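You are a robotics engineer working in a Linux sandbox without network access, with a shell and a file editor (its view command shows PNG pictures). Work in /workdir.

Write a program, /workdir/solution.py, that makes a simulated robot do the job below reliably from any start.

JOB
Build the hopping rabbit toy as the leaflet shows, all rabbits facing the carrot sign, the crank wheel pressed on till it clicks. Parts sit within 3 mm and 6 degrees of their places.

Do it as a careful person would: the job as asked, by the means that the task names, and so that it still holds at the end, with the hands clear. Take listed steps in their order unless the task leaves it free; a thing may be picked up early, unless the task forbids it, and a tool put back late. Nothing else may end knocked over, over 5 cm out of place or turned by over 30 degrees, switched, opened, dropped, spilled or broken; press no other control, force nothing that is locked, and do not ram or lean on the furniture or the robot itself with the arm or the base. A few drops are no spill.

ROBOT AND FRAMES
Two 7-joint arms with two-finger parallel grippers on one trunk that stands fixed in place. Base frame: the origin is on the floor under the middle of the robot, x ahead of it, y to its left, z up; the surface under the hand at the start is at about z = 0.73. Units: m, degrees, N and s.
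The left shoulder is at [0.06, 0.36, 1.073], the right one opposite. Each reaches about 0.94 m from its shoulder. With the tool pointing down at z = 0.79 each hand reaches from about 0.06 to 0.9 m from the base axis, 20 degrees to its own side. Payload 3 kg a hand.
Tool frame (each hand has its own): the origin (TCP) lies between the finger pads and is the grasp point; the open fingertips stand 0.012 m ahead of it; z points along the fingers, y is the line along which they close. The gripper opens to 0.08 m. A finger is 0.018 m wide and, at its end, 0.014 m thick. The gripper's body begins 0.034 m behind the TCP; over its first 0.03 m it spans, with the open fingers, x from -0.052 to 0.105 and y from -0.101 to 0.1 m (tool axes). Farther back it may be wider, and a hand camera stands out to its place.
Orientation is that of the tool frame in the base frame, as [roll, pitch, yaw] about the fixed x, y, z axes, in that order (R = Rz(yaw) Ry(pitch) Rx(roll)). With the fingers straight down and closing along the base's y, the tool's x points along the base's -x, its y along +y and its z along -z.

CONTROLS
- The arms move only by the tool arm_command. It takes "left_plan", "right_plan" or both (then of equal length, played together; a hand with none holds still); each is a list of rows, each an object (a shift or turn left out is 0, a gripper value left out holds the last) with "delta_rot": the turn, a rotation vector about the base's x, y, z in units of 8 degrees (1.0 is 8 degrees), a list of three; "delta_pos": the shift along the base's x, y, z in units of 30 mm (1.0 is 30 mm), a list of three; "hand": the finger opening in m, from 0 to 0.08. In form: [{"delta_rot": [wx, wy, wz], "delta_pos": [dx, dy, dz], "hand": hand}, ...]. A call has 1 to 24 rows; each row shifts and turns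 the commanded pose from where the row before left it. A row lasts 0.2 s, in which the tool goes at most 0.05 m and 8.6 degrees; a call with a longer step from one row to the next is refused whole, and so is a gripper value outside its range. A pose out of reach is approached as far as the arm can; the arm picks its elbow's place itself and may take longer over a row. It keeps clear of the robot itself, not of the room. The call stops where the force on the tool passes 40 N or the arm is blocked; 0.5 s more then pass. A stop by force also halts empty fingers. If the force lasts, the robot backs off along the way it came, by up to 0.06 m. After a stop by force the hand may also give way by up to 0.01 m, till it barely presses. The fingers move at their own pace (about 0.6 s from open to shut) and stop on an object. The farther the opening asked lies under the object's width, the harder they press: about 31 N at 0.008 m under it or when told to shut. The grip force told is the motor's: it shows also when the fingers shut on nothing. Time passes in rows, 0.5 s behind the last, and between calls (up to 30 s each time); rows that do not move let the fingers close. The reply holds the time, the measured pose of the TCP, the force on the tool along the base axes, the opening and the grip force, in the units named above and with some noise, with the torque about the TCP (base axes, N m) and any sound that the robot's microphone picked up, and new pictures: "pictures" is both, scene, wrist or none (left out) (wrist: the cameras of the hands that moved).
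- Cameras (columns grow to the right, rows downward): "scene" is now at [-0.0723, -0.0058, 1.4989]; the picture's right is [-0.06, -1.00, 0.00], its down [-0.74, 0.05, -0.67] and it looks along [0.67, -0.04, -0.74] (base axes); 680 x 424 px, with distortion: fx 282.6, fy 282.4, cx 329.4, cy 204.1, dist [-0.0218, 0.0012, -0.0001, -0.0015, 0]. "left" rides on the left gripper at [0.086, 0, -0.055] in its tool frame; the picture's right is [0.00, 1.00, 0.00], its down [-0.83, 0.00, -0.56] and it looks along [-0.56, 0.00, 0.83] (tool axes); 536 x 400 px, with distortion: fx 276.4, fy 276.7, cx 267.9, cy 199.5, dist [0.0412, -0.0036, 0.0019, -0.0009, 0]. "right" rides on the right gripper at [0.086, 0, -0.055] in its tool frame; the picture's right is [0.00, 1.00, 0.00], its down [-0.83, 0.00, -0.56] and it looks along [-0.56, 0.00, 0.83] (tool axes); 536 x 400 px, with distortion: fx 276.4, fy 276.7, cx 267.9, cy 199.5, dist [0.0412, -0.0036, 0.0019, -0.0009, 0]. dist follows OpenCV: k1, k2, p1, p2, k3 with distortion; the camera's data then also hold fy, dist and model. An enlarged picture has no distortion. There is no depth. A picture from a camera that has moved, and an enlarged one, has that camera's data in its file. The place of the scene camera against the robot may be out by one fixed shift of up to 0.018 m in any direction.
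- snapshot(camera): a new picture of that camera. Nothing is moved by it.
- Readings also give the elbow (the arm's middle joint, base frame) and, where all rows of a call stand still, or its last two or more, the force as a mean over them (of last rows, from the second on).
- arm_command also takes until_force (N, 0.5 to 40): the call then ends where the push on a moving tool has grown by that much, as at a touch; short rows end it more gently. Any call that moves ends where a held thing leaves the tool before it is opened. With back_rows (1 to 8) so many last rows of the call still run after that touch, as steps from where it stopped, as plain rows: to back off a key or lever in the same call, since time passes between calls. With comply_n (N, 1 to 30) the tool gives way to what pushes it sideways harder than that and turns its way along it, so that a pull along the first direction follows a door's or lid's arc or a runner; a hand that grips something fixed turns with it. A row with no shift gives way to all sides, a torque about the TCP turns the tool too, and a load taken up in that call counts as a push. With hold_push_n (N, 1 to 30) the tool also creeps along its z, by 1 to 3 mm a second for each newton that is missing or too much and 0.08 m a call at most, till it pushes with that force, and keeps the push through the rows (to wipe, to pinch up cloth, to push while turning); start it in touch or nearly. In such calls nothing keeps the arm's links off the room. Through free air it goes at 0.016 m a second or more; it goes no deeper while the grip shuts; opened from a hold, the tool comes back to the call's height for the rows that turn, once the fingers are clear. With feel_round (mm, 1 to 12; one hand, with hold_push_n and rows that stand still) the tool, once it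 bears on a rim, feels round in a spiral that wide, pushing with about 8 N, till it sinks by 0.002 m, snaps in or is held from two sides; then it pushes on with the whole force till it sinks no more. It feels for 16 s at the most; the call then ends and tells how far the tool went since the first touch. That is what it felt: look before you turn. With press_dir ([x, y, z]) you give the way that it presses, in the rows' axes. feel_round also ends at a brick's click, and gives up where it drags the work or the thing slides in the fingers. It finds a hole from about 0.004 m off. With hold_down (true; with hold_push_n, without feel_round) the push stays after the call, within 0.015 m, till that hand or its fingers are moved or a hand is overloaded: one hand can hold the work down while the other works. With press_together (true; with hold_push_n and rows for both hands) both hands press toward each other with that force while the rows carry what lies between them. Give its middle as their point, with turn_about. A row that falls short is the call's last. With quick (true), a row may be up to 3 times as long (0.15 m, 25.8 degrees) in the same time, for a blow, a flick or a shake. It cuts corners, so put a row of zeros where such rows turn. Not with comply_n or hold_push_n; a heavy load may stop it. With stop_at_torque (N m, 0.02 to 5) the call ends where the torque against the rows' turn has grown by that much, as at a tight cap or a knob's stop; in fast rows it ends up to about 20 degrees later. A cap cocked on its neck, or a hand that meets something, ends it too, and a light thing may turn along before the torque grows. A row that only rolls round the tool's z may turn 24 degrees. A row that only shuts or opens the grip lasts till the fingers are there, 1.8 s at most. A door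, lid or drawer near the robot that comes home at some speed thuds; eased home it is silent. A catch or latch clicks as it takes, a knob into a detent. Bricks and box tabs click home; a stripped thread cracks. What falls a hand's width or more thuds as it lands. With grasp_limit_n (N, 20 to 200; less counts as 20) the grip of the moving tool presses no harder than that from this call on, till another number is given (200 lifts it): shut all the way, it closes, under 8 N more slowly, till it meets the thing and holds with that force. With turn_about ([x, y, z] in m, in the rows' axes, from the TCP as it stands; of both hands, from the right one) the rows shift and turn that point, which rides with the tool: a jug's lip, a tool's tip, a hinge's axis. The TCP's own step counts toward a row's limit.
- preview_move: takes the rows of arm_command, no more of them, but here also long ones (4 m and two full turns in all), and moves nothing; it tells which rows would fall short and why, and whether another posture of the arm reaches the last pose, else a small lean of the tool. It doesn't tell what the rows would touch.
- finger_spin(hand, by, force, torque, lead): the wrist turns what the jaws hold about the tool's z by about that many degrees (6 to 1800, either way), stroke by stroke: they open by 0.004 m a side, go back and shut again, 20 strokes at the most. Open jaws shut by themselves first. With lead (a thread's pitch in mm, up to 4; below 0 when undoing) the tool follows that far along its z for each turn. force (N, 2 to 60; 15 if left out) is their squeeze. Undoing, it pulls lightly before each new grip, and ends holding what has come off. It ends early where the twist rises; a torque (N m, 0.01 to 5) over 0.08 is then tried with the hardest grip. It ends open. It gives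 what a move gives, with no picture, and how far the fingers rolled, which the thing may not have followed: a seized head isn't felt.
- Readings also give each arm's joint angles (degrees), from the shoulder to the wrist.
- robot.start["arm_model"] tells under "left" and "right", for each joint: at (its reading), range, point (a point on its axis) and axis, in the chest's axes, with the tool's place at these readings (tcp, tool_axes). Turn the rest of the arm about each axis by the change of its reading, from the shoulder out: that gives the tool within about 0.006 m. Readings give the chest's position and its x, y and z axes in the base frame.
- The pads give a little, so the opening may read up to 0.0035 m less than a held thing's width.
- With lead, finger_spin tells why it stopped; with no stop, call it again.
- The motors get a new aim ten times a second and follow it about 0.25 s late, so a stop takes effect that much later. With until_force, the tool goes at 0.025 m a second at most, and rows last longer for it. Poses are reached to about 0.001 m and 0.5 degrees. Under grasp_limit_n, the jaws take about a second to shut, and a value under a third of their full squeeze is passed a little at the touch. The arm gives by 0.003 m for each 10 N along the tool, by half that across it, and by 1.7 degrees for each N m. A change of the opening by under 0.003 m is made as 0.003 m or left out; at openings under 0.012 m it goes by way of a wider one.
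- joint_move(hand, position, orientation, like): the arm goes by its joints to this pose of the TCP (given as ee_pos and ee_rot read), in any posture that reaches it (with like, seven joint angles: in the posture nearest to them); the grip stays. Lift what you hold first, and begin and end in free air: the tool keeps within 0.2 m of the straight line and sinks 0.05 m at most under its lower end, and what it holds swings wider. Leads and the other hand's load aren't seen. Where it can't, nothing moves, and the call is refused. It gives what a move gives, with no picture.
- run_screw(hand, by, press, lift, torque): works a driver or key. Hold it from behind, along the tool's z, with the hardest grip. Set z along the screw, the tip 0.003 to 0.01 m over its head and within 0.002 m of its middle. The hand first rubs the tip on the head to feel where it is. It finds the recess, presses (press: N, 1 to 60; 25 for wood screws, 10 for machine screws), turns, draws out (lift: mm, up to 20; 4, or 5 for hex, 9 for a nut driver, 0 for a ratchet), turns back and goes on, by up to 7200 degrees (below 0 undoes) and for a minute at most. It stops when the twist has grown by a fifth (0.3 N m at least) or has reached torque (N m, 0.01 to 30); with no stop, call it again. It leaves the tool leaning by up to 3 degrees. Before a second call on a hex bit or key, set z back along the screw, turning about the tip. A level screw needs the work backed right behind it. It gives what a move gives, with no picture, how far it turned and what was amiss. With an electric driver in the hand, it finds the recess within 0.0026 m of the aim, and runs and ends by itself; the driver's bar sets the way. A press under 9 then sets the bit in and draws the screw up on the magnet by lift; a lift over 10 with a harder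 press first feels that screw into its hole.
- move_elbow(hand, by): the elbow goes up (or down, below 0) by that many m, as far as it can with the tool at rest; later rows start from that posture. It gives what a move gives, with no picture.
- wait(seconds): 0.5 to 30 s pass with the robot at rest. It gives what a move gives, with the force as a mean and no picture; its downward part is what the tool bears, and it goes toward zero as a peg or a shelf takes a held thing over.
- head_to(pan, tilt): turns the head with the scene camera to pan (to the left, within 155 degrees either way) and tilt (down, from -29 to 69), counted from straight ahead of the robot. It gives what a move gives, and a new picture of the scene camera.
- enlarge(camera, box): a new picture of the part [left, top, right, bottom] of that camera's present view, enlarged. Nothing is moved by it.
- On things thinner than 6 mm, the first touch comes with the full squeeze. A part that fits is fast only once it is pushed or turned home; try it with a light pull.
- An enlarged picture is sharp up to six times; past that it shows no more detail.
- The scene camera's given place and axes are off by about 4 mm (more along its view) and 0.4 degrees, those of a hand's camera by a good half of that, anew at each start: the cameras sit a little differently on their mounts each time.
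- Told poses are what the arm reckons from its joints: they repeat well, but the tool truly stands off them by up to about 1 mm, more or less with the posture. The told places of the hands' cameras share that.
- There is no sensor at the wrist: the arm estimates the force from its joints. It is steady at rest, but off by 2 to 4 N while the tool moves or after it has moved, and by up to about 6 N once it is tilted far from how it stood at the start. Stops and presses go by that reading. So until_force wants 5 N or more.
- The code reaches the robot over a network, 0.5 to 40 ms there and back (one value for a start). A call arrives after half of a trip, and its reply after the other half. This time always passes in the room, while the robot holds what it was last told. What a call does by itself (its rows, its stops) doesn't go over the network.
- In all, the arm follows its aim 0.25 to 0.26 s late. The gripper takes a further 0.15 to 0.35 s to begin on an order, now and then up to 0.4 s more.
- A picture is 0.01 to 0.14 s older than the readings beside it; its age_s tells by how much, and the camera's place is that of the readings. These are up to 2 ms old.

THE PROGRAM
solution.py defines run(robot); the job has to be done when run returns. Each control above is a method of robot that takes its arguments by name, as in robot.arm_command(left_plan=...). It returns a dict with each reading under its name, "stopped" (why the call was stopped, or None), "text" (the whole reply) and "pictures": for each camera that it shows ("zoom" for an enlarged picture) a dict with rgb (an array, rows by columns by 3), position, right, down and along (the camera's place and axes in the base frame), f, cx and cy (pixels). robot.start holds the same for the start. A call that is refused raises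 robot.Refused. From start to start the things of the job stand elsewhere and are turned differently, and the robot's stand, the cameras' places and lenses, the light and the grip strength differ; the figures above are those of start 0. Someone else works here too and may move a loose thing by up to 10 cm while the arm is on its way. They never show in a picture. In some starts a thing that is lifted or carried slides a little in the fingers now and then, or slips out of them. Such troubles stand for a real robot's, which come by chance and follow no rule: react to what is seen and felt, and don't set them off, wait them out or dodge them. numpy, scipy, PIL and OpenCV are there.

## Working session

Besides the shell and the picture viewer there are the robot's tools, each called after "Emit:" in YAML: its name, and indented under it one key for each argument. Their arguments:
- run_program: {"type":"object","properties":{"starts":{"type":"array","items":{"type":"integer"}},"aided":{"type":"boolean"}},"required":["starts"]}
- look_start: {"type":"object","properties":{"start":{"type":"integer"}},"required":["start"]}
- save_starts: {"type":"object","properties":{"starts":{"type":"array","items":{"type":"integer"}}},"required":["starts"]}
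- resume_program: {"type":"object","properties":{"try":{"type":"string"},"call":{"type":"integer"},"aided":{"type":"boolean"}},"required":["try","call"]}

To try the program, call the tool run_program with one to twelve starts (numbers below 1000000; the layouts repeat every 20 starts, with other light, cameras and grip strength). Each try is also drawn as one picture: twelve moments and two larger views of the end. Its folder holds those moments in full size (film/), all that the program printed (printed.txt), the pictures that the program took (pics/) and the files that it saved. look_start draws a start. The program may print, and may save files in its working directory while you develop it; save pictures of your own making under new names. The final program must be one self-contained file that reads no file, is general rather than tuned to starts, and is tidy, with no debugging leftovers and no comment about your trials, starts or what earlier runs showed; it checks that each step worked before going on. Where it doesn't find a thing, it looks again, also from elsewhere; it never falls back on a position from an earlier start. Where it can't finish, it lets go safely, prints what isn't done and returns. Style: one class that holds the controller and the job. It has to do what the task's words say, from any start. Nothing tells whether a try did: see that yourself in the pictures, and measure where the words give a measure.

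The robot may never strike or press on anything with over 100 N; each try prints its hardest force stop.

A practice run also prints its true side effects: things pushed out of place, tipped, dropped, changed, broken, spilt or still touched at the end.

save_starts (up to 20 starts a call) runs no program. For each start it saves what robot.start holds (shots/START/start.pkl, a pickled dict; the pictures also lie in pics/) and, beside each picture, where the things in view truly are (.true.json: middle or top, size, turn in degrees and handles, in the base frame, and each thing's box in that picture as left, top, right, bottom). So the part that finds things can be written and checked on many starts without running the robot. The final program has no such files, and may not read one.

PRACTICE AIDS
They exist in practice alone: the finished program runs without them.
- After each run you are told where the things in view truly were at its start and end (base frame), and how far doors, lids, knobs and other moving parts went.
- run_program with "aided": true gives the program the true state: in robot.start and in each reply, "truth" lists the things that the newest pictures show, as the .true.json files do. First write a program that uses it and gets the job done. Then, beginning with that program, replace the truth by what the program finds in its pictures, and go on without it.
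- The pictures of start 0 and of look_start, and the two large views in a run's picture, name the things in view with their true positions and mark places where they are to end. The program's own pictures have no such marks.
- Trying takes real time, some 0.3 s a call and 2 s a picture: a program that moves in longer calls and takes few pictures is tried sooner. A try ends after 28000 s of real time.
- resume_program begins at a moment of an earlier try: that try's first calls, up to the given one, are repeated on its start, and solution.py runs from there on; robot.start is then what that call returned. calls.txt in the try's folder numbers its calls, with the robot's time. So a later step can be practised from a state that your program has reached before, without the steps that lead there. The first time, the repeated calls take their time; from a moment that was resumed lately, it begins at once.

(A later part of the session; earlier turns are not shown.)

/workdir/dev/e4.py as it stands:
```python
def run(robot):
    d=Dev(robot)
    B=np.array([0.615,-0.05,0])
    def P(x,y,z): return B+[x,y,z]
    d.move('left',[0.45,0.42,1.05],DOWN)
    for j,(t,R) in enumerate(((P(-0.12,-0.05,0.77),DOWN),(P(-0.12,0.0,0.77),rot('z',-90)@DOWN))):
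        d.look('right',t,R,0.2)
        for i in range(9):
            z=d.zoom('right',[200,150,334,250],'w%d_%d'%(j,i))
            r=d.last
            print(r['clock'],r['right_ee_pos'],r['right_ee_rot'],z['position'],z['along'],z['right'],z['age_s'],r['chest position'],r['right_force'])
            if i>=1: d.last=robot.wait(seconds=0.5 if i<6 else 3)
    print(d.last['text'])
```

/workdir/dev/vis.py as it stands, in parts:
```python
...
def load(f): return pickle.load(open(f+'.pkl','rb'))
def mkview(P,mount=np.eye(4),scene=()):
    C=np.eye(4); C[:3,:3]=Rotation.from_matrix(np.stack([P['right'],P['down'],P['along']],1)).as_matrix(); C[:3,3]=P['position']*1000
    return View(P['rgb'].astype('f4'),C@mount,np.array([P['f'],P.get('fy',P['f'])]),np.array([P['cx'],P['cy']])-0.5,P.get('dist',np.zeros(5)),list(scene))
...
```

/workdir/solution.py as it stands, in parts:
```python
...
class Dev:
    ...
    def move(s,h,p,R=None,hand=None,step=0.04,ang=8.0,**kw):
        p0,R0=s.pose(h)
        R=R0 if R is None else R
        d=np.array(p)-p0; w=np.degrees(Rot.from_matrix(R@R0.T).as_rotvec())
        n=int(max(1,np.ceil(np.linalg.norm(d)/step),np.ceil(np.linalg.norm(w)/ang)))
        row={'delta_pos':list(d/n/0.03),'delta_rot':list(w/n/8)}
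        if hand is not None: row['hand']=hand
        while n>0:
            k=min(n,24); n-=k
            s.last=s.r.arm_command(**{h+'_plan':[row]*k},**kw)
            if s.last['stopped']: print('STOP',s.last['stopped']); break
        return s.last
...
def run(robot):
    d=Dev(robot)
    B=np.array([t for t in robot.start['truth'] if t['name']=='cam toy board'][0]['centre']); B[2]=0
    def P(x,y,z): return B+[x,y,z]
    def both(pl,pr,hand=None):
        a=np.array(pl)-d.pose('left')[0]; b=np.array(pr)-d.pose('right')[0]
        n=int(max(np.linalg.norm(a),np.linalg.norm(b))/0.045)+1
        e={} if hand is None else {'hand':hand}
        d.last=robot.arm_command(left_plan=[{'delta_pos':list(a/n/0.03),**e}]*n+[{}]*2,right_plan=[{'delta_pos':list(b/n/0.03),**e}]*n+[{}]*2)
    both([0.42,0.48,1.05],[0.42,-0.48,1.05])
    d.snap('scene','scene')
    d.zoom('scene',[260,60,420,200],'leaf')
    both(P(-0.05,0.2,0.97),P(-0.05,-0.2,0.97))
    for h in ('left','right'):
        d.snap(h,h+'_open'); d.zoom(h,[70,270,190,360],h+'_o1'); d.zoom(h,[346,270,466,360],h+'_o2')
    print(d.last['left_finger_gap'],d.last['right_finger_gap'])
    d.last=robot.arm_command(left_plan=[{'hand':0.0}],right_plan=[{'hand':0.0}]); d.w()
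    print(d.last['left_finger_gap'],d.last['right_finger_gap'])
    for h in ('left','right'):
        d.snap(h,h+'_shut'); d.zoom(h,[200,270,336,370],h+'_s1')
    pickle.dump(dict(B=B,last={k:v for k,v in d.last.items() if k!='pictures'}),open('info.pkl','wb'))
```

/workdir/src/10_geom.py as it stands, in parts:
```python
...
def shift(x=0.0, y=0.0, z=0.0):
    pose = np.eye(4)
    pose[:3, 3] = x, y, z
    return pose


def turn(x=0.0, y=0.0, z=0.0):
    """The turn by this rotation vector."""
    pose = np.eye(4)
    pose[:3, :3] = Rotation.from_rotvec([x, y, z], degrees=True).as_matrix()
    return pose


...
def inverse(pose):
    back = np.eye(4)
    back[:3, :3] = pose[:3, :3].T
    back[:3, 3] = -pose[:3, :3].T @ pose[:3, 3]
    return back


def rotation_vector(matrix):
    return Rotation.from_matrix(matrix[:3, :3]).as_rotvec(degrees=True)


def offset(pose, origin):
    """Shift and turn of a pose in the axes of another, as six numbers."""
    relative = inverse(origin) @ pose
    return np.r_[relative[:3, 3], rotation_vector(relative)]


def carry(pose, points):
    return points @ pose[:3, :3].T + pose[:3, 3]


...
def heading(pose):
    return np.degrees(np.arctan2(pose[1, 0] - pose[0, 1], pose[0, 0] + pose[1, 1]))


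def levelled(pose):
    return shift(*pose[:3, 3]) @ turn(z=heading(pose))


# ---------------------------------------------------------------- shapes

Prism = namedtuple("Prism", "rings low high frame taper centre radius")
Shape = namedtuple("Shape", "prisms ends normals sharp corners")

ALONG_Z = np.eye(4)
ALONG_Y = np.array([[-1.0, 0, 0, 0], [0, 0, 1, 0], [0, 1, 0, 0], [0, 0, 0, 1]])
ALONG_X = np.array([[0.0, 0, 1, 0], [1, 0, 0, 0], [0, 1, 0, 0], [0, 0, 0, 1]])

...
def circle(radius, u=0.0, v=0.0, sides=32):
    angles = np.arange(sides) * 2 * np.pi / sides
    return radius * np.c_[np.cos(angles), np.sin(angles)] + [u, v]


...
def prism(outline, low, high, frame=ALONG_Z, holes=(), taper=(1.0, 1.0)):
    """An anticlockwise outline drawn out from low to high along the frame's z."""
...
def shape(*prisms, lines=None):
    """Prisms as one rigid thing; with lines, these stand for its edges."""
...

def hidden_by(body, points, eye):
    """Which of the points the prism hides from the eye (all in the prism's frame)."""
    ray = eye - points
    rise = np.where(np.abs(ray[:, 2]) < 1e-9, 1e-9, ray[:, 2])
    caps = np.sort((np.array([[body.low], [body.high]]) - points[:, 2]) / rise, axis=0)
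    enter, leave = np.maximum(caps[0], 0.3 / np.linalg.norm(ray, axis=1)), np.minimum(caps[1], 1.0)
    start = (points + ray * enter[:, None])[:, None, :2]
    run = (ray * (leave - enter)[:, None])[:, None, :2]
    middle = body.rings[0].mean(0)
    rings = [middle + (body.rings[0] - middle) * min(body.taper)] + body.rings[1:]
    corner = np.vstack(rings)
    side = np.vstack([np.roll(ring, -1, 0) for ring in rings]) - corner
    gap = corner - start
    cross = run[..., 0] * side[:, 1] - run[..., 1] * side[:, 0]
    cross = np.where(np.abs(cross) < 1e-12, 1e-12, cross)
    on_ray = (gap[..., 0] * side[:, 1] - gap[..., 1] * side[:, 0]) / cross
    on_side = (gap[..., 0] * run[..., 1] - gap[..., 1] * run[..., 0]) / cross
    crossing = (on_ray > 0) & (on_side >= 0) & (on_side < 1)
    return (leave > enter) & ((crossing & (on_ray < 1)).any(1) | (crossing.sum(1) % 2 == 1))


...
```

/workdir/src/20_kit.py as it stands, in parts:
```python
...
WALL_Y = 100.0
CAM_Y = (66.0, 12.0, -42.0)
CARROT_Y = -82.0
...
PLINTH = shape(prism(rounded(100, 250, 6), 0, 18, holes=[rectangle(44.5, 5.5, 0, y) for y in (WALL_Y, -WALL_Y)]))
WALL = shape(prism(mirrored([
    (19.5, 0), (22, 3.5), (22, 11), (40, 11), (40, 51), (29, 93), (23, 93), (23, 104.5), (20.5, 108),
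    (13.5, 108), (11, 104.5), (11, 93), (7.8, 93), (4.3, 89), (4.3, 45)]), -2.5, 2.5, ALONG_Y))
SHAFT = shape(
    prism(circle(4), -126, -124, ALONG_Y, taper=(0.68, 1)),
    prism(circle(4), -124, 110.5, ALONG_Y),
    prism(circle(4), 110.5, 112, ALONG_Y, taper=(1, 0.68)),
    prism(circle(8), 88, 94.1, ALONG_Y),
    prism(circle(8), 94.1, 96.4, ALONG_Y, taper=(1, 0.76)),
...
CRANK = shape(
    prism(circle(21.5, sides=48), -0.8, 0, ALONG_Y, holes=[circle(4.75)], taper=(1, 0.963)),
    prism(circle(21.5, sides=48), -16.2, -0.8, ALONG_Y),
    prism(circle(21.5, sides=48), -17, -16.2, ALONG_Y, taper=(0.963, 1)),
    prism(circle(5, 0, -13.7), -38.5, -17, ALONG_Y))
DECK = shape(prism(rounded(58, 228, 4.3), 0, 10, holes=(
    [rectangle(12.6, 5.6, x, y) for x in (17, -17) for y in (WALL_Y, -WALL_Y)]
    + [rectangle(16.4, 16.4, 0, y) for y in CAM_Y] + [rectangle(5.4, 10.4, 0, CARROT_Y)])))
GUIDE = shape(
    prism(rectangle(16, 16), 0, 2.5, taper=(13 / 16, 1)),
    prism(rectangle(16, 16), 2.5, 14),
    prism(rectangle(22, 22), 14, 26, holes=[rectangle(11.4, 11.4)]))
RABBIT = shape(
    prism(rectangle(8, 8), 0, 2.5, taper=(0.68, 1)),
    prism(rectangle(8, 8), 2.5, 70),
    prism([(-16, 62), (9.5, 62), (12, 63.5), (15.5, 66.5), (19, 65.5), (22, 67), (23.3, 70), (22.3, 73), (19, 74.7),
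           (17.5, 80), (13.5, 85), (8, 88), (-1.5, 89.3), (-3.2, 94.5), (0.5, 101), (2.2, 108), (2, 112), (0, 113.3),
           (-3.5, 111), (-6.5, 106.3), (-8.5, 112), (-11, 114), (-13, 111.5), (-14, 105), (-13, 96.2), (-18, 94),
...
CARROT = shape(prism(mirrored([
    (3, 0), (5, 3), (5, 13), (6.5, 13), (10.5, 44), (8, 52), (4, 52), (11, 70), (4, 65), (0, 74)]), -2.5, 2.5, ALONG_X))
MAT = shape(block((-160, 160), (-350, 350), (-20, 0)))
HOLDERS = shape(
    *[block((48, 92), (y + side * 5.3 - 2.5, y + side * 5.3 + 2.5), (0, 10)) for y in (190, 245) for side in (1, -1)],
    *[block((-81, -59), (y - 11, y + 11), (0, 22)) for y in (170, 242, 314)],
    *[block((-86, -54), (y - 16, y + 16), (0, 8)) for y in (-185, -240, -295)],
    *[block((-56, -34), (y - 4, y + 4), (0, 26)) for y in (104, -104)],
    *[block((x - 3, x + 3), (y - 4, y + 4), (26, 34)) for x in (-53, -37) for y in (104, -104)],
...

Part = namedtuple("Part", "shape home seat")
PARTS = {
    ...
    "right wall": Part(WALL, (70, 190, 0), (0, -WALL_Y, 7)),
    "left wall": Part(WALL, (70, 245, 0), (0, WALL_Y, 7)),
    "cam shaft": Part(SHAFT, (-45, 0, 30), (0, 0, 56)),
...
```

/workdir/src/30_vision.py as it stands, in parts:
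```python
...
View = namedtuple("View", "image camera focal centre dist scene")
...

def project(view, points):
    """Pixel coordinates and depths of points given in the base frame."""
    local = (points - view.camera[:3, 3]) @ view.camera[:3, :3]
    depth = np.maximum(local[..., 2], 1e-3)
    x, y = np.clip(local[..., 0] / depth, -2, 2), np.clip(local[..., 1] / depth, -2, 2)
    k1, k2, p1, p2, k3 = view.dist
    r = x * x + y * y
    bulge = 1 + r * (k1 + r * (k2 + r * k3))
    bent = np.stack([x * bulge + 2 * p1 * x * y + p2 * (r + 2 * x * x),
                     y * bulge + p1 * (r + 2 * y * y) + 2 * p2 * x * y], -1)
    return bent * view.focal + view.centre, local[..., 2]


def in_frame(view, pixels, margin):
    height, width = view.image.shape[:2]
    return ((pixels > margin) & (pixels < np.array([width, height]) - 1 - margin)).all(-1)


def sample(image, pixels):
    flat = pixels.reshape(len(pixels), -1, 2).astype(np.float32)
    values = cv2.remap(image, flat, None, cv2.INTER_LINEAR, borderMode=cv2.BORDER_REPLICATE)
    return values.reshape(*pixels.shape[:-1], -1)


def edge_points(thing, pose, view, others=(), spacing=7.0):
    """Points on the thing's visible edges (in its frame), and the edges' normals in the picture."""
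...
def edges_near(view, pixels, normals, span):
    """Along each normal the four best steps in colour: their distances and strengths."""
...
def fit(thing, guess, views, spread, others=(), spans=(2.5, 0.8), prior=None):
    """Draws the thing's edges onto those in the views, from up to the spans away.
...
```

View /workdir/pics/t.png

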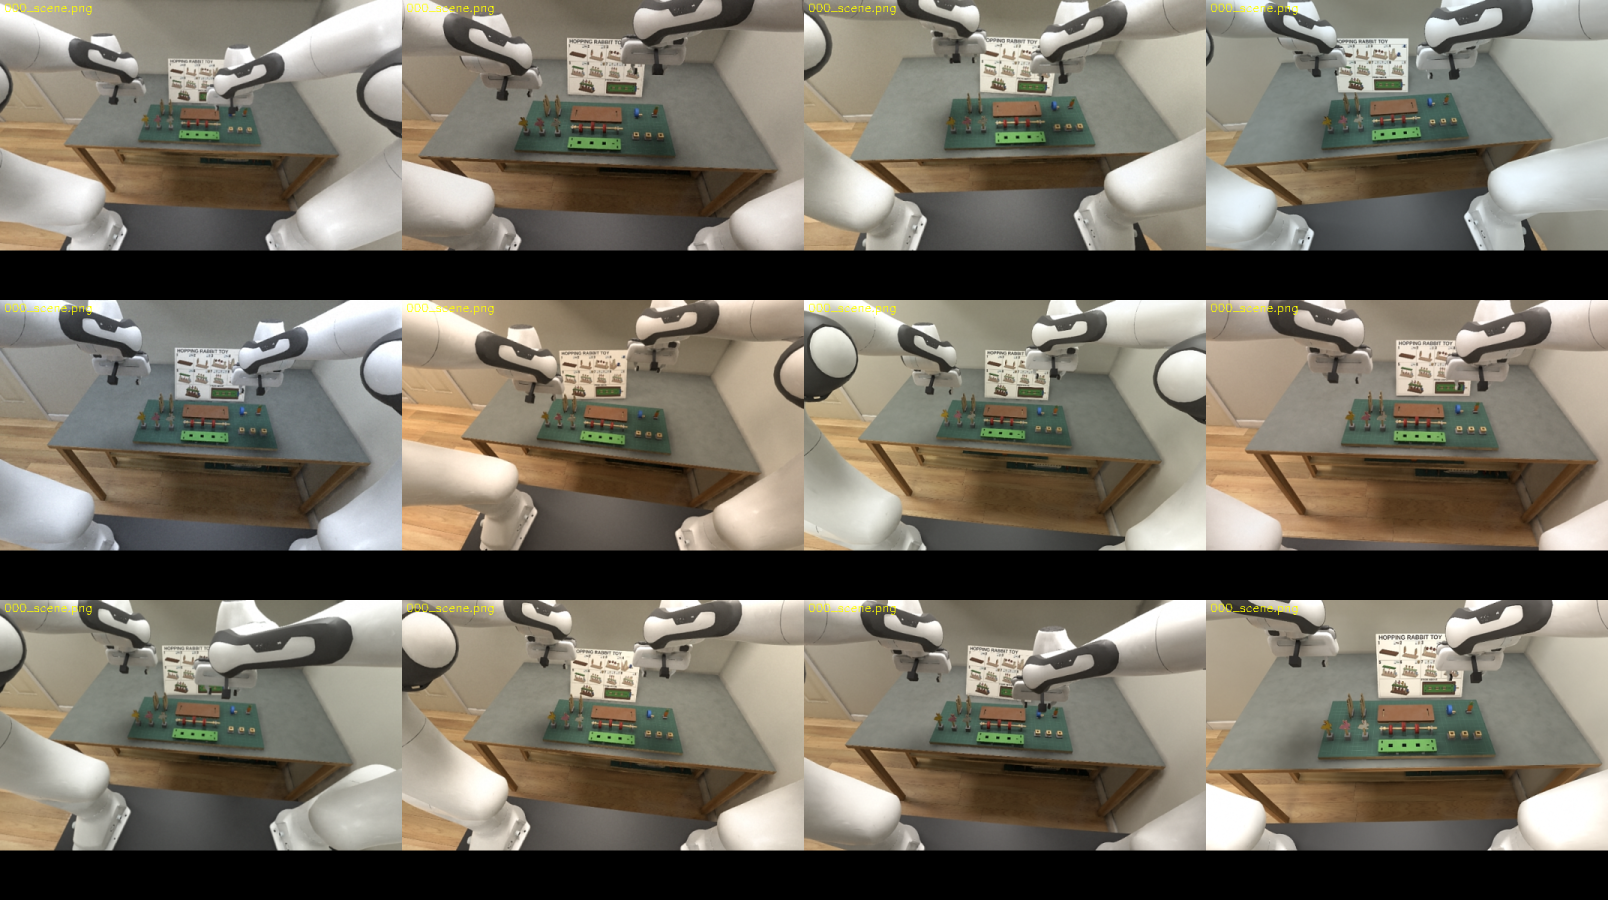

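```bash
cd /workdir && python - <<'EOF'
s=open('src/10_geom.py').read()
s=s.replace('''def hidden_by(''','''def joined(*placed):
    """The (shape, pose) pairs as one shape."""
    prisms = [body._replace(frame=pose @ body.frame, centre=carry(pose, body.centre))
              for thing, pose in placed for body in thing.prisms]
    return Shape(prisms, np.vstack([carry(pose, thing.ends) for thing, pose in placed]),
                 np.vstack([thing.normals @ pose[:3, :3].T for thing, pose in placed]),
                 np.concatenate([thing.sharp for thing, _ in placed]),
                 np.vstack([carry(pose, thing.corners) for thing, pose in placed]))


def hidden_by(''')
s=s.replace('''def levelled(pose):
    return shift(*pose[:3, 3]) @ turn(z=heading(pose))
''','''def levelled(pose):
    return shift(*pose[:3, 3]) @ turn(z=heading(pose))


def raised(pose, height):
    return shift(z=height) @ pose


def aimed(yaw, lean=0.0):
    """A tool that points down, leaning away from its camera, which at yaw 0 is on the robot's side."""
    return turn(z=yaw) @ turn(y=-lean) @ np.diag([-1.0, 1.0, -1.0, 1.0])
''')
open('src/10_geom.py','w').write(s)
s=open('src/30_vision.py').read()
s=s.replace('''def project(view, points):''','''def told_camera(picture):
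    camera = shift(*np.multiply(picture["position"], 1000))
    axes = np.stack([picture["right"], picture["down"], picture["along"]], 1)
    camera[:3, :3] = Rotation.from_matrix(axes).as_matrix()
    return camera


def as_view(picture, camera, scene=()):
    focal = np.array([picture["f"], picture.get("fy", picture["f"])])
    centre = np.array([picture["cx"], picture["cy"]]) - 0.5
    return View(picture["rgb"].astype(np.float32), camera, focal, centre, picture.get("dist", np.zeros(5)), scene)


def project(view, points):''')
s=s.replace('''def sample(image''','''def box_around(view, points, margin=12):
    """The part of the picture to enlarge for these points, or None if that gains nothing."""
    size = np.array(view.image.shape[1::-1])
    pixels = project(view, points)[0]
    low, high = np.maximum(pixels.min(0) - margin, 0), np.minimum(pixels.max(0) + margin, size)
    share = max(((high - low) / size).max(), 0.2)
    if share > 0.85 or (high <= low).any():
        return None
    corner = np.clip((low + high - share * size) / 2, 0, size - share * size)
    return [int(value) for value in np.r_[corner, corner + share * size]]


def sample(image''')
s=s.rstrip()+'''


def edge_field(image):
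    """Per pixel, the edge's normal as a doubled angle, of length 1 where the edge is plain."""
    light = cv2.GaussianBlur(np.sqrt(image + 10), (0, 0), 0.8)
    across, down = (cv2.Sobel(light, cv2.CV_32F, *order, scale=1 / 8) for order in ((1, 0), (0, 1)))
    parts = np.dstack([(across ** 2 - down ** 2).sum(2), (2 * across * down).sum(2), (across ** 2 + down ** 2).sum(2)])
    parts = cv2.GaussianBlur(parts, (0, 0), 0.8)
    return cv2.GaussianBlur(parts[..., :2] / (parts[..., 2:] + 0.15), (0, 0), 0.8)


def search(thing, guesses, view, reach, others=(), count=3):
    """The poses, shifted level from the guesses by up to reach, whose edges best meet the picture's."""
    field = cv2.copyMakeBorder(edge_field(view.image), 1, 1, 1, 1, cv2.BORDER_CONSTANT, value=0)
    found = []
    for guess in guesses:
        points, normals = edge_points(thing, guess, view, others, spacing=3.0)
        if len(points) < 8:
            continue
        some = np.unique(np.linspace(0, len(points) - 1, 140).astype(int))
        points, (across, down) = carry(guess, points[some]), normals[some].T
        pitch = max(2.0 * np.median(project(view, points)[1]) / view.focal[0], reach / 60)
        line = np.arange(-(reach // pitch), reach // pitch + 1) * pitch
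        shifts = np.stack([*np.meshgrid(line, line), np.zeros((len(line), len(line)))], -1).reshape(-1, 3)
        seen = sample(field, project(view, points + shifts[:, None])[0] + 1)
        score = (seen[..., 0] @ (across ** 2 - down ** 2) + seen[..., 1] @ (2 * across * down)) / len(points)
        grid = score.reshape(len(line), -1).astype(np.float32)
        peaks = np.flatnonzero(grid == cv2.dilate(grid, np.ones((5, 5))))
        found += [(score[i], shift(*shifts[i]) @ guess) for i in peaks[np.argsort(-score[peaks])[:count]]]
    return [pose for _, pose in sorted(found, key=lambda entry: -entry[0])[:count]]


def find_mat(view, height):
    """The rough pose of the green mat, with the brown plinth on its far half, and how well it agrees."""
    cell, origin = 10.0, np.array([-100.0, -1000.0])
    rows, columns = np.mgrid[:160, :200]
    pixels = project(view, np.dstack([origin[0] + rows * cell, origin[1] + columns * cell, 0 * rows + height]))[0]
    red, green, _ = np.moveaxis(sample(view.image, pixels), 2, 0)
    tint = np.where(in_frame(view, pixels, 0), (green - red) / (green + red + 10), np.nan)
    tint = np.nan_to_num(np.clip((tint - np.nanmedian(tint)) / 0.08 - 1, -1, 1), nan=-0.5).astype(np.float32)
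    best = -np.inf, None
    ahead, aside = np.mgrid[-45:46, -45:46] * cell
    for yaw in range(-180, 180, 3):
        x, y = np.moveaxis(np.dstack([ahead, aside]) @ turn(z=yaw)[:2, :2], 2, 0)
        mat, rim = (abs(x) < 160) & (abs(y) < 350), (abs(x) < 200) & (abs(y) < 390)
        plinth = (abs(x - 70) < 50) & (abs(y) < 125)
        pattern = (2.0 * mat - rim - 2.0 * plinth).astype(np.float32)
        agreement = cv2.matchTemplate(tint, pattern, cv2.TM_CCORR) / rim.sum()
        place = np.unravel_index(agreement.argmax(), agreement.shape)
        if agreement[place] > best[0]:
            best = agreement[place], shift(*(origin + (np.array(place) + 45) * cell), height) @ turn(z=yaw)
    return best[::-1]


'''
open('src/30_vision.py','w').write(s)
EOF
cat > dev/t2.py <<'EOF'
exec(open('dev/vis.py').read()); import json
KIT=joined(*[(P.shape,shift(*P.home)) for P in PARTS.values()],(MAT,np.eye(4)))
for s in range(20):
    S=pickle.load(open('shots/%d/start.pkl'%s,'rb')); t=json.load(open(glob.glob('shots/%d/pics/*scene.true.json'%s)[0]))['things']
    b=[x for x in t if x['name']=='cam toy board'][0]['centre']; B=shift(b[0]*1000,b[1]*1000,750)
    P=S['pictures']['scene']; v=as_view(P,told_camera(P)); t0=time.time(); M,sc=find_mat(v,750); t1=time.time()
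    F=fit(KIT,M,[v],[20,20,1,.3,.3,3],spans=(25,12,6))
    print(s,round(float(sc),2),offset(M,B)[[0,1,5]],offset(F.pose,B),round(F.match,2),round(t1-t0,2),round(time.time()-t1,2))
for st in (3,11,25,47):
    r='runs/011_start%d/'%st; I=load(r+'info'); B=shift(*(I['B']*1000+[0,0,750]))
    for h in ('left','right'):
        v=mkview(load(r+h+'_open')); t0=time.time()
        c=search(KIT,[B@shift(30,-25,2)@turn(z=a) for a in (-1.2,.3,1.8)],v,60,[(HOLDERS,B)]); t1=time.time()
        Fs=[fit(KIT,g,[v],[5,5,5,.5,.5,2],[(HOLDERS,B)],spans=(8,4,2)) for g in c]
        print(st,h,[(offset(F.pose,B)[:3],round(float(F.match),2)) for F in Fs],round(t1-t0,2),round(time.time()-t1,2))
EOF
python dev/t2.py
```

```text
0 0.51 [35.  0. -3.] [32.7  -0.86  0.2  -0.07 -0.07 -1.72] 0.72 0.2 0.04
1 0.54 [ 5. 10.  0.] [ 4.79 15.33 -0.08 -0.01  0.13  0.63] 0.85 0.15 0.03
2 0.58 [ -5. -10.   3.] [-4.18 -6.82  0.49  0.09 -0.1   0.43] 0.75 0.15 0.04
3 0.56 [  5. -20.   3.] [  9.61 -17.15   0.02   0.04  -0.01   0.99] 0.66 0.15 0.04
4 0.53 [ 25. -10.   3.] [19.04 -5.7   0.49 -0.05 -0.3   0.53] 0.77 0.2 0.04
5 0.55 [25. 10.  3.] [23.06 13.61  0.03  0.05 -0.08  1.36] 0.66 0.2 0.05
6 0.53 [ 15. -10.   3.] [16.36 -6.42  0.03  0.05 -0.01  0.98] 0.71 0.2 0.04
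7 0.55 [  5. -10.   0.] [ 6.41 -5.05  0.49 -0.06 -0.22 -0.26] 0.74 0.2 0.04
8 0.51 [5. 0. 3.] [ 7.91  2.7   0.14  0.06 -0.05  1.31] 0.7 0.2 0.04
9 0.54 [5. 0. 3.] [ 7.11  3.27  0.17  0.09 -0.05  0.88] 0.7 0.2 0.04
10 0.57 [-15.   0.   0.] [-10.6    3.03   0.56  -0.18   0.02   0.17] 0.79 0.2 0.05
11 0.55 [  5. -10.   0.] [ 4.96  0.06  0.36  0.02 -0.1   0.33] 0.81 0.2 0.04
12 0.56 [  5. -10.   0.] [ 4.99 -6.41  0.69 -0.14 -0.07 -0.37] 0.81 0.2 0.05
13 0.54 [15.  0.  3.] [14.25  2.81  0.03  0.04 -0.06  1.58] 0.7 0.2 0.04
14 0.55 [25. 10.  3.] [19.65  8.46  0.52 -0.09 -0.27  0.37] 0.75 0.2 0.04
15 0.58 [ -5. -10.   0.] [-4.   -2.11  0.35  0.09 -0.09  0.04] 0.79 0.2 0.05
16 0.53 [15.  0.  3.] [ 9.77  3.85  0.5   0.08 -0.31  0.06] 0.79 0.2 0.04
17 0.54 [5. 0. 3.] [ 3.01  4.04  0.46  0.18 -0.29  0.22] 0.82 0.2 0.04
18 0.58 [5. 0. 0.] [ 5.81  9.84  0.82 -0.12 -0.24 -0.38] 0.81 0.2 0.05
19 0.56 [15.  0.  3.] [16.34  2.63  0.21 -0.06  0.02  1.09] 0.66 0.2 0.05
3 left [(array([-1.32,  2.62,  4.96]), 0.87), (array([-1.28,  2.59,  4.88]), 0.87), (array([-1.3 ,  2.63,  4.97]), 0.87)] 0.3 0.18
3 right [(array([ 0.21,  3.78, -2.81]), 0.93), (array([ 0.23,  3.75, -2.85]), 0.93), (array([ 0.22,  3.77, -2.81]), 0.93)] 0.24 0.16
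11 left [(array([ 1.7 , -0.03, -2.59]), 0.87), (array([ 1.69, -0.02, -2.54]), 0.88), (array([ 1.72,  0.03, -2.62]), 0.88)] 0.25 0.19
11 right [(array([ 3.32, -1.45, -0.22]), 0.95), (array([ 3.32, -1.44, -0.24]), 0.94), (array([ 3.32, -1.45, -0.22]), 0.94)] 0.25 0.17
25 left [(array([ 1.83,  0.11, -1.93]), 0.92), (array([ 1.83,  0.11, -1.94]), 0.91), (array([ 2.  , -0.31, -2.14]), 0.88)] 0.23 0.13
25 right [(array([ 2.18, -0.63, -4.52]), 0.92), (array([ 2.18, -0.63, -4.51]), 0.92), (array([ 2.2 , -0.63, -4.53]), 0.92)] 0.21 0.12
47 left [(array([-0.76,  3.05, -0.  ]), 0.9), (array([-0.76,  3.04,  0.  ]), 0.92), (array([-0.75,  3.05, -0.01]), 0.91)] 0.2 0.13
47 right [(array([ 2.7 , -0.02, -1.52]), 0.93), (array([ 2.7 , -0.01, -1.53]), 0.92), (array([ 2.69, -0.03, -1.5 ]), 0.93)] 0.19 0.12
```

```bash
cd /workdir && python - <<'EOF'
s=open('src/20_kit.py').read()
a=s.index('Part = namedtuple')
s=s[:a]+'''Grip = namedtuple("Grip", "side point yaw leans")
Part = namedtuple("Part", "shape home seat parent depth width grips")
WALL_GRIPS = [Grip("left", (-17, 0, 79), 0, (0, 15)), Grip("right", (-17, 0, 79), 0, (0, 35))]
GUIDE_GRIPS = [Grip(side, (0, 0, 24), 0, (0, 30)) for side in ("right", "left")]
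RABBIT_GRIPS = [Grip("left", (0, -2, 83), -90, (15, 45))]
PARTS = {
    "plinth": Part(PLINTH, (60, 0, 0), (0, 0, 0), None, 0, 100, []),
    "right wall": Part(WALL, (70, 190, 0), (0, -WALL_Y, 7), "plinth", 11, 5, WALL_GRIPS),
    "left wall": Part(WALL, (70, 245, 0), (0, WALL_Y, 7), "plinth", 11, 5, WALL_GRIPS),
    "cam shaft": Part(SHAFT, (-45, 0, 30), (0, 0, 56), "plinth", 52, 8,
                      [Grip("left", (0, 39, 0), -90, (0, 0)), Grip("right", (0, -65, 0), 90, (0, 0))]),
    "crank wheel": Part(CRANK, (70, -189.5, 22), (0, -112, 56), "cam shaft", 14, 43,
                        [Grip("right", (0, -12, 0), -90, (0, 0))]),
    "deck": Part(DECK, (-122, 0, 10), (0, 0, 100), "plinth", 15, 58,
                 [Grip("left", (0, 35, 5), -90, (0, 0)), Grip("right", (0, -35, 5), 90, (0, 0))]),
    "left guide": Part(GUIDE, (-70, -185, 0), (0, CAM_Y[0], 96), "deck", 14, 22, GUIDE_GRIPS),
    "middle guide": Part(GUIDE, (-70, -240, 0), (0, CAM_Y[1], 96), "deck", 14, 22, GUIDE_GRIPS),
    "right guide": Part(GUIDE, (-70, -295, 0), (0, CAM_Y[2], 96), "deck", 14, 22, GUIDE_GRIPS),
    "yellow rabbit": Part(RABBIT, (-70, 314, 0), (0, CAM_Y[2], 79.3), "right guide", 43, 5, RABBIT_GRIPS),
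    "pink rabbit": Part(RABBIT, (-70, 242, 0), (0, CAM_Y[1], 79.3), "middle guide", 43, 5, RABBIT_GRIPS),
    "white rabbit": Part(RABBIT, (-70, 170, 0), (0, CAM_Y[0], 69), "left guide", 53, 5, RABBIT_GRIPS),
    "carrot sign": Part(CARROT, (70, -290, 0), (0, CARROT_Y, 97), "deck", 13, 5,
                        [Grip("right", (0, 0, 44), 90, (30, 40))]),
}
KIT = joined((MAT, np.eye(4)), *[(part.shape, shift(*part.home)) for part in PARTS.values()])


# ---------------------------------------------------------------- the hand

GROOVE = 3.7
HAND_UNDERSIDE = np.array(
    [(x, y, -34) for x in (-22, 22) for y in range(-100, 101, 25)]
    + [(x, y, z) for x, z in ((-52, -38), (74, -64), (92, -52), (111, -75)) for y in (-18, 18)], float)


def fingers(gap):
    """Both fingers, as far as they hide things from the hand's camera."""
    side_view = np.array([(0, 10.7), (0, -5.8), (7.5, -5.8), (8, -36), (36, -36), (16, -5), (15.5, 10.7)])
    finger = shape(prism(side_view + [gap / 2, 0], -10, 10, ALONG_X))
    return joined((finger, np.eye(4)), (finger, turn(z=180)))


def pad_edges(gap):
    """The edges of the black pads that the hand's camera sees best."""
    one = np.array([[(9, 4, -5.24), (9, 9.2, -5.24)], [(9, 9.75, -5.24), (9, 9.75, 9.96)],
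                    [(9, 1, 9.96), (9, 14, 9.96)], [(9, 14.67, -5.24), (9, 14.49, 9.96)],
                    [(-8.8, 1, -5.24), (-8.8, 6, -5.24)]]) + [0, gap / 2, 0]
    return shape(lines=np.vstack([one, one * [1, -1, 1]]))


def cube(centre, half):
    return centre + half * (np.indices((2, 2, 2)).reshape(3, -1).T * 2 - 1)


'''
open('src/20_kit.py','w').write(s)
EOF
cat > src/40_job.py <<'EOF'
# ---------------------------------------------------------------- controller and job

class Setback(Exception):
    """A step did not work."""


class ToyBuilder:
    SIDES = ("left", "right")
    FAST, SLOW, CREEP = 45.0, 10.0, 2.0
    MAT_HEIGHT = 750.0
    ON_MAT = (4, 4, 2, 0.3, 0.3, 1.5)
    IN_FINGERS = (2, 0.3, 2, 0.7, 2, 0.7)

    def __init__(self, robot):
        self.robot = robot
        self.now = robot.start
        self.mount = {side: inverse(self.tool(side)) @ told_camera(robot.start["pictures"][side]) for side in self.SIDES}
        self.shoulder = {side: 1000 * np.add(robot.start["chest position"], robot.start["arm_model"][side]["point"][0])
                         for side in self.SIDES}
        self.mat = None
        self.at = {}
        self.built = ["plinth"]
        self.held = {}

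    # ------------------------------------------------------------ readings and moves

    def tool(self, side):
        pose = shift(*np.multiply(self.now[side + "_ee_pos"], 1000))
        pose[:3, :3] = Rotation.from_euler("xyz", self.now[side + "_ee_rot"], degrees=True).as_matrix()
        return pose

    def gap(self, side):
        return 1000 * self.now[side + "_finger_gap"]

    def rows(self, side, path, pace):
        rows, here = [], self.tool(side)
        for pose in path:
            way, spin = pose[:3, 3] - here[:3, 3], rotation_vector(pose @ inverse(here))
            count = int(max(1, np.ceil(np.linalg.norm(way) / pace), np.ceil(np.linalg.norm(spin) / 8)))
            rows += [{"delta_pos": list(way / count / 30), "delta_rot": list(spin / count / 8)}] * count
            here = pose
        return rows

    def play(self, plans, **options):
        """Runs the rows of one hand or both; tells why they were stopped, if they were."""
        length = max(len(rows) for rows in plans.values())
        for first in range(0, length, 24):
            batch = {side + "_plan": (rows + [{}] * length)[first:min(first + 24, length)] for side, rows in plans.items()}
            self.now = self.robot.arm_command(**batch, **options)
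            if self.now["stopped"]:
                return self.now["stopped"]
        return None

    def move(self, side, *path, pace=FAST, opening=None, rest=2):
        rows = self.rows(side, path, pace) + [{}] * rest
        if opening is not None:
            rows[0] = {**rows[0], "hand": opening / 1000}
        stopped = self.play({side: rows})
        if stopped:
            raise Setback(f"the {side} arm was stopped: {stopped}")

    def set_opening(self, side, opening):
        self.play({side: [{"hand": opening / 1000}, {}]})

    def rise_needed(self, side, start, goal):
        """How far the straight way between two poses must be lifted to clear everything."""
        points = [HAND_UNDERSIDE, cube((0, 0, 5), np.array([9, self.gap(side) / 2 + 15, 6]))]
        name, grip = self.held.get(side, (None, None))
        if name:
            points.append(carry(grip, PARTS[name].shape.corners))
        spin = rotation_vector(goal @ inverse(start))
        swept = np.vstack([carry(shift(*(start + share * (goal - start))[:3, 3]) @ turn(*share * spin)
                                 @ shift(*-start[:3, 3]) @ start, np.vstack(points)) for share in np.linspace(0, 1, 40)])
        rise = self.mat[2, 3] + 25 - swept[:, 2].min()
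        for other, pose in self.at.items():
            corners = carry(pose, PARTS[other].shape.corners)
            over = ((swept > corners.min(0) - 20) & (swept < corners.max(0) + 20))[:, :2].all(1)
            if other != name and over.any():
                rise = max(rise, corners[:, 2].max() + 12 - swept[over, 2].min())
        return max(rise, 0.0)

    def way_to(self, side, goal):
        """Up, across and down."""
        here = self.tool(side)
        height = max(here[2, 3], goal[2, 3])
        start, end = raised(here, height - here[2, 3]), raised(goal, height - goal[2, 3])
        stops = [start, end]
        if np.linalg.norm(offset(end, start)[3:]) > 135:
            stops.insert(1, shift(*(start + end)[:3, 3] / 2) @ aimed(0))
        rise = max(self.rise_needed(side, *leg) for leg in zip(stops, stops[1:]))
        stops = [raised(pose, rise) for pose in stops]
        return [stops[0], *stops, stops[-1], goal]

    def travel(self, side, goal, opening=None):
        self.move(side, *self.way_to(side, goal), opening=opening)

    def parking(self, side):
        return shift(420, np.sign(self.shoulder[side][1]) * 480, 1050) @ aimed(0)

    def park(self, side):
        if np.linalg.norm(offset(self.tool(side), self.parking(side))) > 10:
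            self.move(side, *self.way_to(side, self.parking(side)), rest=0)

    def spare_reach(self, side, pose):
        axis = pose[:3, 2]
        arm = pose[:3, 3] - 207 * axis - self.shoulder[side]
        return 719 - np.hypot(np.linalg.norm(np.cross(arm, axis)) - 88, arm @ axis)

    # ------------------------------------------------------------ looking

    def look(self, side, *close_ups):
        """The hand camera's picture, and an enlarged one around each set of points."""
        tool = self.tool(side)
        camera, scene = tool @ self.mount[side], [(fingers(self.gap(side)), tool)]
        views = [as_view(self.robot.snapshot(camera=side)["pictures"][side], camera, scene)]
        for points in close_ups:
            box = box_around(views[0], points)
            if box:
                views.append(as_view(self.robot.enlarge(camera=side, box=box)["pictures"]["zoom"], camera, scene))
        return views

    def around(self, *names):
        """Everything but these parts."""
        for side, (name, grip) in self.held.items():
            self.at[name] = self.tool(side) @ grip
        return [(HOLDERS, self.mat)] + [(PARTS[name].shape, pose) for name, pose in self.at.items() if name not in names]

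    def measure(self, names, views, spread, spans, frame=None):
        """Fits the parts as one rigid thing; the spread is meant in the frame's axes."""
        others = self.around(*names)
        frame = self.at[names[0]] if frame is None else frame
        thing = joined(*[(PARTS[name].shape, inverse(frame) @ self.at[name]) for name in names])
        found = fit(thing, frame, views, spread, others, spans)
        if found.match < 0.5:
            raise Setback(f"the {names[0]} is not where it should be")
        for name in names:
            self.at[name] = found.pose @ inverse(frame) @ self.at[name]
        return found

    def measure_held(self, side, views):
        name, tool = self.held[side][0], self.tool(side)
        self.measure([name], views, self.IN_FINGERS, (2.5, 1, 0.4), tool)
        self.held[side] = name, inverse(tool) @ self.at[name]

    def calibrate(self, side):
        """Finds where the camera sits on the hand from its view of the open fingers."""
        tool, pads = self.tool(side), pad_edges(self.gap(side))
        halves = [carry(tool, pads.corners[pads.corners[:, 1] * sign > 0]) for sign in (1, -1)]
        views = [view._replace(scene=()) for view in self.look(side, *halves)]
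        guess = search(pads, [tool], views[0], 9, count=1)[0]
        found = fit(pads, guess, views, (3, 3, 3, 0.25, 0.25, 0.25), spans=(3, 2, 1, 0.5, 0.25), prior=tool)
        if found.match > 0.6:
            self.mount[side] = inverse(found.pose) @ views[0].camera
        return found

    def survey(self):
        """Finds the mat, first from the head, then from both hands."""
        picture = self.robot.start["pictures"]["scene"]
        view = as_view(picture, told_camera(picture))
        self.mat = levelled(fit(KIT, find_mat(view, self.MAT_HEIGHT)[0], [view], (20, 20, 1, 0.3, 0.3, 3), spans=(25, 12, 6)).pose)
        goals = {side: self.mat @ shift(-60, sign * 200, 230) @ aimed(0) for side, sign in zip(self.SIDES, (1, -1))}
        self.play({side: [{"hand": 0.08}] + self.rows(side, [goal], self.FAST) + [{}] * 3 for side, goal in goals.items()})
        for side in self.SIDES:
            self.calibrate(side)
            views = self.look(side)
            guess = search(KIT, [self.mat @ turn(z=yaw) for yaw in (-2, 0, 2)], views[0], 60, count=1)[0]
            self.mat = levelled(fit(KIT, guess, views, (5, 5, 5, 0.3, 0.3, 2), [(HOLDERS, guess)], (8, 4, 2, 1)).pose)
        self.at = {name: self.mat @ shift(*part.home) for name, part in PARTS.items()}

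    # ------------------------------------------------------------ handling parts

    def seat(self, name):
        part = PARTS[name]
        return self.at[part.parent] @ shift(*np.subtract(part.seat, PARTS[part.parent].seat))

    def choose_grip(self, name, grips, goal):
        """The hand, and the tool's pose on the part, that reach both places with the least lean."""
        choices = []
        for order, grip in enumerate(grips):
            for lean in range(grip.leans[0], grip.leans[1] + 1, 5):
                hold = shift(*grip.point) @ shift(z=lean / 10) @ aimed(grip.yaw, lean) @ shift(z=-GROOVE)
                spare = min(self.spare_reach(grip.side, raised(pose, height) @ hold)
                            for pose in (self.at[name], goal) for height in (0, PARTS[name].depth + 25))
                choices.append((max(12 - spare, 0), lean + 6 * order, grip.side, hold))
        short, _, side, hold = min(choices, key=lambda choice: choice[:2])
        return side, hold, short

    def pick(self, name, side, hold):
        part = PARTS[name]
        self.park(self.SIDES[side == "left"])
        self.travel(side, raised(levelled(self.at[name]) @ hold, 45), opening=min(part.width + 22, 80))
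        self.measure([name], self.look(side, carry(self.at[name], part.shape.corners)), self.ON_MAT, (4, 2, 0.8))
        grasp = levelled(self.at[name]) @ hold
        self.move(side, raised(grasp, 35), grasp, pace=self.SLOW)
        self.measure([name], self.look(side, carry(self.at[name], part.shape.corners)), (1, 1, 1, 0.3, 0.3, 1), (2, 0.8))
        grasp = levelled(self.at[name]) @ hold
        if np.abs(offset(grasp, self.tool(side))[:3]).max() > 1.0:
            self.move(side, grasp)
        tool = self.tool(side)
        self.set_opening(side, 0)
        if not part.width - 5 < self.gap(side) < part.width + 2:
            raise Setback(f"the fingers did not close on the {name}")
        self.held[side] = name, inverse(hold) @ shift(*hold[:3, 3]) @ shift(*-hold[:3, 3])
        self.move(side, raised(tool, 28), pace=self.SLOW / 2, rest=0)

    def holding_at(self, side, pose):
        """The tool's pose that brings the held part to this pose."""
        return pose @ inverse(self.held[side][1])

    def aim(self, side, name, seat_name):
        """Measures the toy and the held part in the same pictures."""
        part = PARTS[seat_name]
        views = self.look(side, cube(raised(self.seat(seat_name), part.depth + 10)[:3, 3], 30))
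        self.measure_held(side, views)
        self.measure(self.built, views, self.ON_MAT, (3, 1.2, 0.5))

    def insert(self, side, name, seat_name):
        part = PARTS[seat_name]
        self.travel(side, self.holding_at(side, raised(self.seat(seat_name), part.depth + 15)))
        self.aim(side, name, seat_name)
        self.move(side, self.holding_at(side, raised(self.seat(seat_name), part.depth + 4)), pace=self.SLOW / 2)
        self.aim(side, name, seat_name)
        for aside in (0, 0.5, -0.5, 1, -1):
            seat = self.seat(seat_name) @ (shift(x=aside) if part.shape is CARROT else shift(y=aside))
            self.move(side, *[self.holding_at(side, raised(seat, part.depth + height)) for height in (2, -4)], pace=self.CREEP)
            if (self.tool(side) @ self.held[side][1])[2, 3] - seat[2, 3] < part.depth - 2:
                break
            self.move(side, raised(self.tool(side), 4), rest=0)
        else:
            raise Setback(f"the {name} does not go in")
        self.move(side, self.holding_at(side, raised(seat, 3)), pace=self.SLOW / 2, rest=0)
        self.move(side, self.holding_at(side, raised(seat, -1.5)), pace=self.CREEP)

    def release(self, side):
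        self.around()
        name, _ = self.held.pop(side)
        self.set_opening(side, min(PARTS[name].width + 16, 80))
        self.move(side, raised(self.tool(side), 40), pace=self.SLOW)
        self.measure([name], self.look(side, carry(self.at[name], PARTS[name].shape.corners)), (1, 1, 1.5, 1, 1, 1), (2.5, 0.8))

    def mount_part(self, name):
        part = PARTS[name]
        side, hold, short = self.choose_grip(name, part.grips[:1] if part.shape is WALL else part.grips, self.seat(name))
        if short > 4 and part.shape is WALL:
            side, hold, _ = self.choose_grip(name, part.grips[:1], self.seat("left wall"))
            self.pick(name, side, hold)
            self.insert(side, name, "left wall")
            self.release(side)
            side, hold, _ = self.choose_grip(name, part.grips[1:], self.seat(name))
        self.pick(name, side, hold)
        if part.shape is CRANK:
            self.press_crank(side)
        else:
            self.insert(side, name, name)
        self.release(side)
        self.built.append(name)

    def build(self):
        self.survey()
        for name in PARTS:
            if name not in self.built:
                self.mount_part(name)


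def run(robot):
    ToyBuilder(robot).build()
EOF
cat > dev/hook.py <<'EOF'


# ================================================================ DEV HOOKS
import pickle, os, json, glob, time, traceback
np.set_printoptions(precision=2, suppress=True, linewidth=200)
LOG = open('log.txt', 'w')
def log(*a):
    print(*a, file=LOG, flush=True)
class Counting:
    def __init__(s, r): s.r = r; s.n = 0; s.start = r.start; s.Refused = r.Refused; s.truth = r.start.get('truth'); s.clock = 0
    def __getattr__(s, k):
        f = getattr(s.r, k)
        def g(**kw):
            s.n += 1; r = f(**kw)
            if r.get('truth'): s.truth = r['truth']
            s.clock = r.get('clock', s.clock)
            extra = [l for l in r['text'].split('\n') if l.strip() and l.split(':')[0] not in r and 'picture' not in l and 'truth' not in l]
            if r.get('stopped') or extra or r.get('sound'): log('   !! call', s.n, k, r.get('stopped'), r.get('sound'), [e[:160] for e in extra])
            return r
        return g
def draw_items(view, items, others):
    im = np.clip(view.image[..., ::-1], 0, 255).astype('u1').copy()
    for t, p in items:
        pts, n = edge_points(t, p, view, others)
        if not len(pts): continue
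        q, _ = project(view, carry(p, pts)); pl, st = edges_near(view, q, n, 3); ok = ((abs(pl) < 1.2) & (st > 0)).any(1)
        for a, o in zip(q, ok): cv2.circle(im, (int(a[0] * 16), int(a[1] * 16)), 14, (255, 255, 0) if o else (255, 0, 255), -1, cv2.LINE_AA, 4)
    return im[::-1, ::-1]
class Dev(ToyBuilder):
    k = 0
    def look(s, side, *c):
        v = super().look(side, *c); s.k += 1
        if SAVE: pickle.dump(dict(views=[(x.image.astype('u1'), x.camera, x.focal, x.centre, x.dist) for x in v], tool=s.tool(side), gap=s.gap(side), side=side, at=dict(s.at), mat=s.mat, held=dict(s.held), built=list(s.built), truth=s.robot.truth), open('v%03d.pkl' % s.k, 'wb'))
        return v
    def true_miss(s, name):
        c = PARTS[name].shape.corners; mid = carry(s.at[name], (c.min(0) + c.max(0)) / 2)
        d = [mid - np.array(t['centre']) * 1000 for t in s.robot.truth or [] if name.split()[-1] in t['name'].split() and 'centre' in t]
        return min(d, key=np.linalg.norm).round(1) if d else None
    def measure(s, names, views, spread, spans, frame=None, **kw):
        others = s.around(*names); before = s.at[names[0]]; F = None
        try:
            F = super().measure(names, views, spread, spans, frame, **kw); return F
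        finally:
            log('  v%03d c%d' % (s.k, s.robot.n), names[0], '+%d' % (len(names) - 1), 'HELD' if frame is not None else '', 'moved', offset(s.at[names[0]], before), 'match', F and (round(float(F.match), 2), F.samples), 'true', s.true_miss(names[0]))
            if SAVE:
                th = joined(*[(PARTS[n].shape, s.at[n]) for n in names])
                ims = [np.pad(i, ((0, max(0, 400 - i.shape[0])), (0, max(0, 536 - i.shape[1])), (0, 0)))[:400, :536] for i in (draw_items(v, [(th, np.eye(4))], others) for v in views)]
                cv2.imwrite('m%03d_%s.jpg' % (s.k, names[0].replace(' ', '_')), np.hstack(ims))
    def calibrate(s, side):
        m = s.mount[side]; F = super().calibrate(side); log('calib', side, offset(s.mount[side], m), round(F.match, 2)); return F
    def move(s, side, *path, **kw):
        try: return super().move(side, *path, **kw)
        finally:
            t = s.tool(side); rel = ''
            if side in s.held:
                n, g = s.held[side]; rel = 'seat %s' % offset(t @ g, s.seat(n))
            log('  move c%d t%.0f' % (s.robot.n, s.robot.clock), side[0], 'err', (t - path[-1])[:3, 3].round(1), 'F', s.now[side + '_force'], 'gap %.1f' % s.gap(side), rel)
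    def choose_grip(s, name, *a):
        r = super().choose_grip(name, *a); log(' grip', name, r[0], 'lean %.0f' % np.degrees(np.arccos(-r[1][2, 2])), *r[2:]); return r
    def mount_part(s, name):
        log('== %s call %d t %.0f' % (name, s.robot.n, s.robot.clock))
        pickle.dump({k: v for k, v in s.__dict__.items() if k not in ('robot', 'now')}, open('state_%d.pkl' % s.robot.n, 'wb'))
        if name == STOP: raise SystemError('stop')
        super().mount_part(name)
        log('== seated', name, offset(s.at[name], s.seat(name)))
def run(robot):
    r = Counting(robot)
    if RESUME:
        d = Dev.__new__(Dev); d.__dict__.update(pickle.load(open(RESUME, 'rb'))); d.robot = r; d.now = robot.wait(seconds=0.5); d.survey = lambda: None
        r.n = int(RESUME.split('_')[-1][:-4]) + 1
    else: d = Dev(r)
    try: MAIN(d)
    except Exception as e:
        log(traceback.format_exc()); print('ENDED', repr(e))
    print('built', len(d.built), 'calls', r.n, 'clock', r.clock)
SAVE, STOP, RESUME, MAIN = True, None, None, lambda d: d.build()
EOF
cat > mk.sh <<'EOF'
#!/bin/bash
# mk.sh final | mk.sh 'python settings' [extra file]
cd /workdir
if [ "$1" = final ]; then cat src/*.py > solution.py; else cat src/*.py dev/hook.py $2 > solution.py; echo "$1" >> solution.py; fi
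python -c "import ast;ast.parse(open('solution.py').read())"
EOF
chmod +x mk.sh; sed -i 's/inverse(hold) @ shift(\*hold\[:3, 3\]) @ shift(\*-hold\[:3, 3\])/inverse(hold)/' src/40_job.py; ./mk.sh "STOP='crank wheel'"
```

```text
(no output)
```

Emit:
run_program:
  starts: [0]
  aided: true

```text
start 0: the program ran to its end; ended at 18 s after 21 calls; force stops 0; side effects: hop wall is still touched; picture: runs/012_start0/film.png
truly, at the start (base frame, m): end wall middle [0.685, 0.14, 0.804], turned -90.0 degrees; end wall middle [0.685, 0.195, 0.804], turned -90.0 degrees; cam shaft middle [0.57, -0.057, 0.779], turned -146.0 degrees; grass deck middle [0.493, -0.05, 0.765], turned -90.0 degrees; guide block middle [0.545, -0.235, 0.763], turned -90.0 degrees; white hopping rabbit middle [0.545, 0.12, 0.807], turned -90.0 degrees; guide block middle [0.545, -0.29, 0.763], turned -90.0 degrees; pink hopping rabbit middle [0.545, 0.192, 0.807], turned -90.0 degrees; guide block middle [0.545, -0.345, 0.763], turned -90.0 degrees; yellow hopping rabbit middle [0.545, 0.264, 0.807], turned -90.0 degrees; carrot sign middle [0.685, -0.34, 0.787], turned -90.0 degrees; crank wheel middle [0.685, -0.259, 0.772], turned 163.0 degrees; toy plinth middle [0.675, -0.05, 0.759], turned -90.0 degrees; cam toy board middle [0.615, -0.05, 0.757], turned -90.0 degrees; cam toy leaflet middle [0.932, -0.078, 0.863], turned -78.0 degrees
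truly, at the end (base frame, m): end wall middle [0.674, -0.15, 0.838], turned -90.0 degrees; cam shaft middle [0.57, -0.057, 0.779], turned -146.0 degrees; grass deck middle [0.493, -0.05, 0.765], turned -90.0 degrees; guide block middle [0.545, -0.235, 0.763], turned -90.0 degrees; white hopping rabbit middle [0.545, 0.12, 0.807], turned -90.0 degrees; guide block middle [0.545, -0.29, 0.763], turned -90.0 degrees; guide block middle [0.545, -0.345, 0.763], turned -90.0 degrees; carrot sign middle [0.685, -0.34, 0.787], turned -90.0 degrees; crank wheel middle [0.685, -0.259, 0.772], turned 163.0 degrees; toy plinth middle [0.675, -0.05, 0.759], turned -90.0 degrees; cam toy board middle [0.615, -0.05, 0.757], turned -90.0 degrees; cam toy leaflet middle [0.932, -0.078, 0.863], turned -78.0 degrees
ENDED Setback('the right wall is not where it should be')
built 1 calls 21 clock 18.1
```

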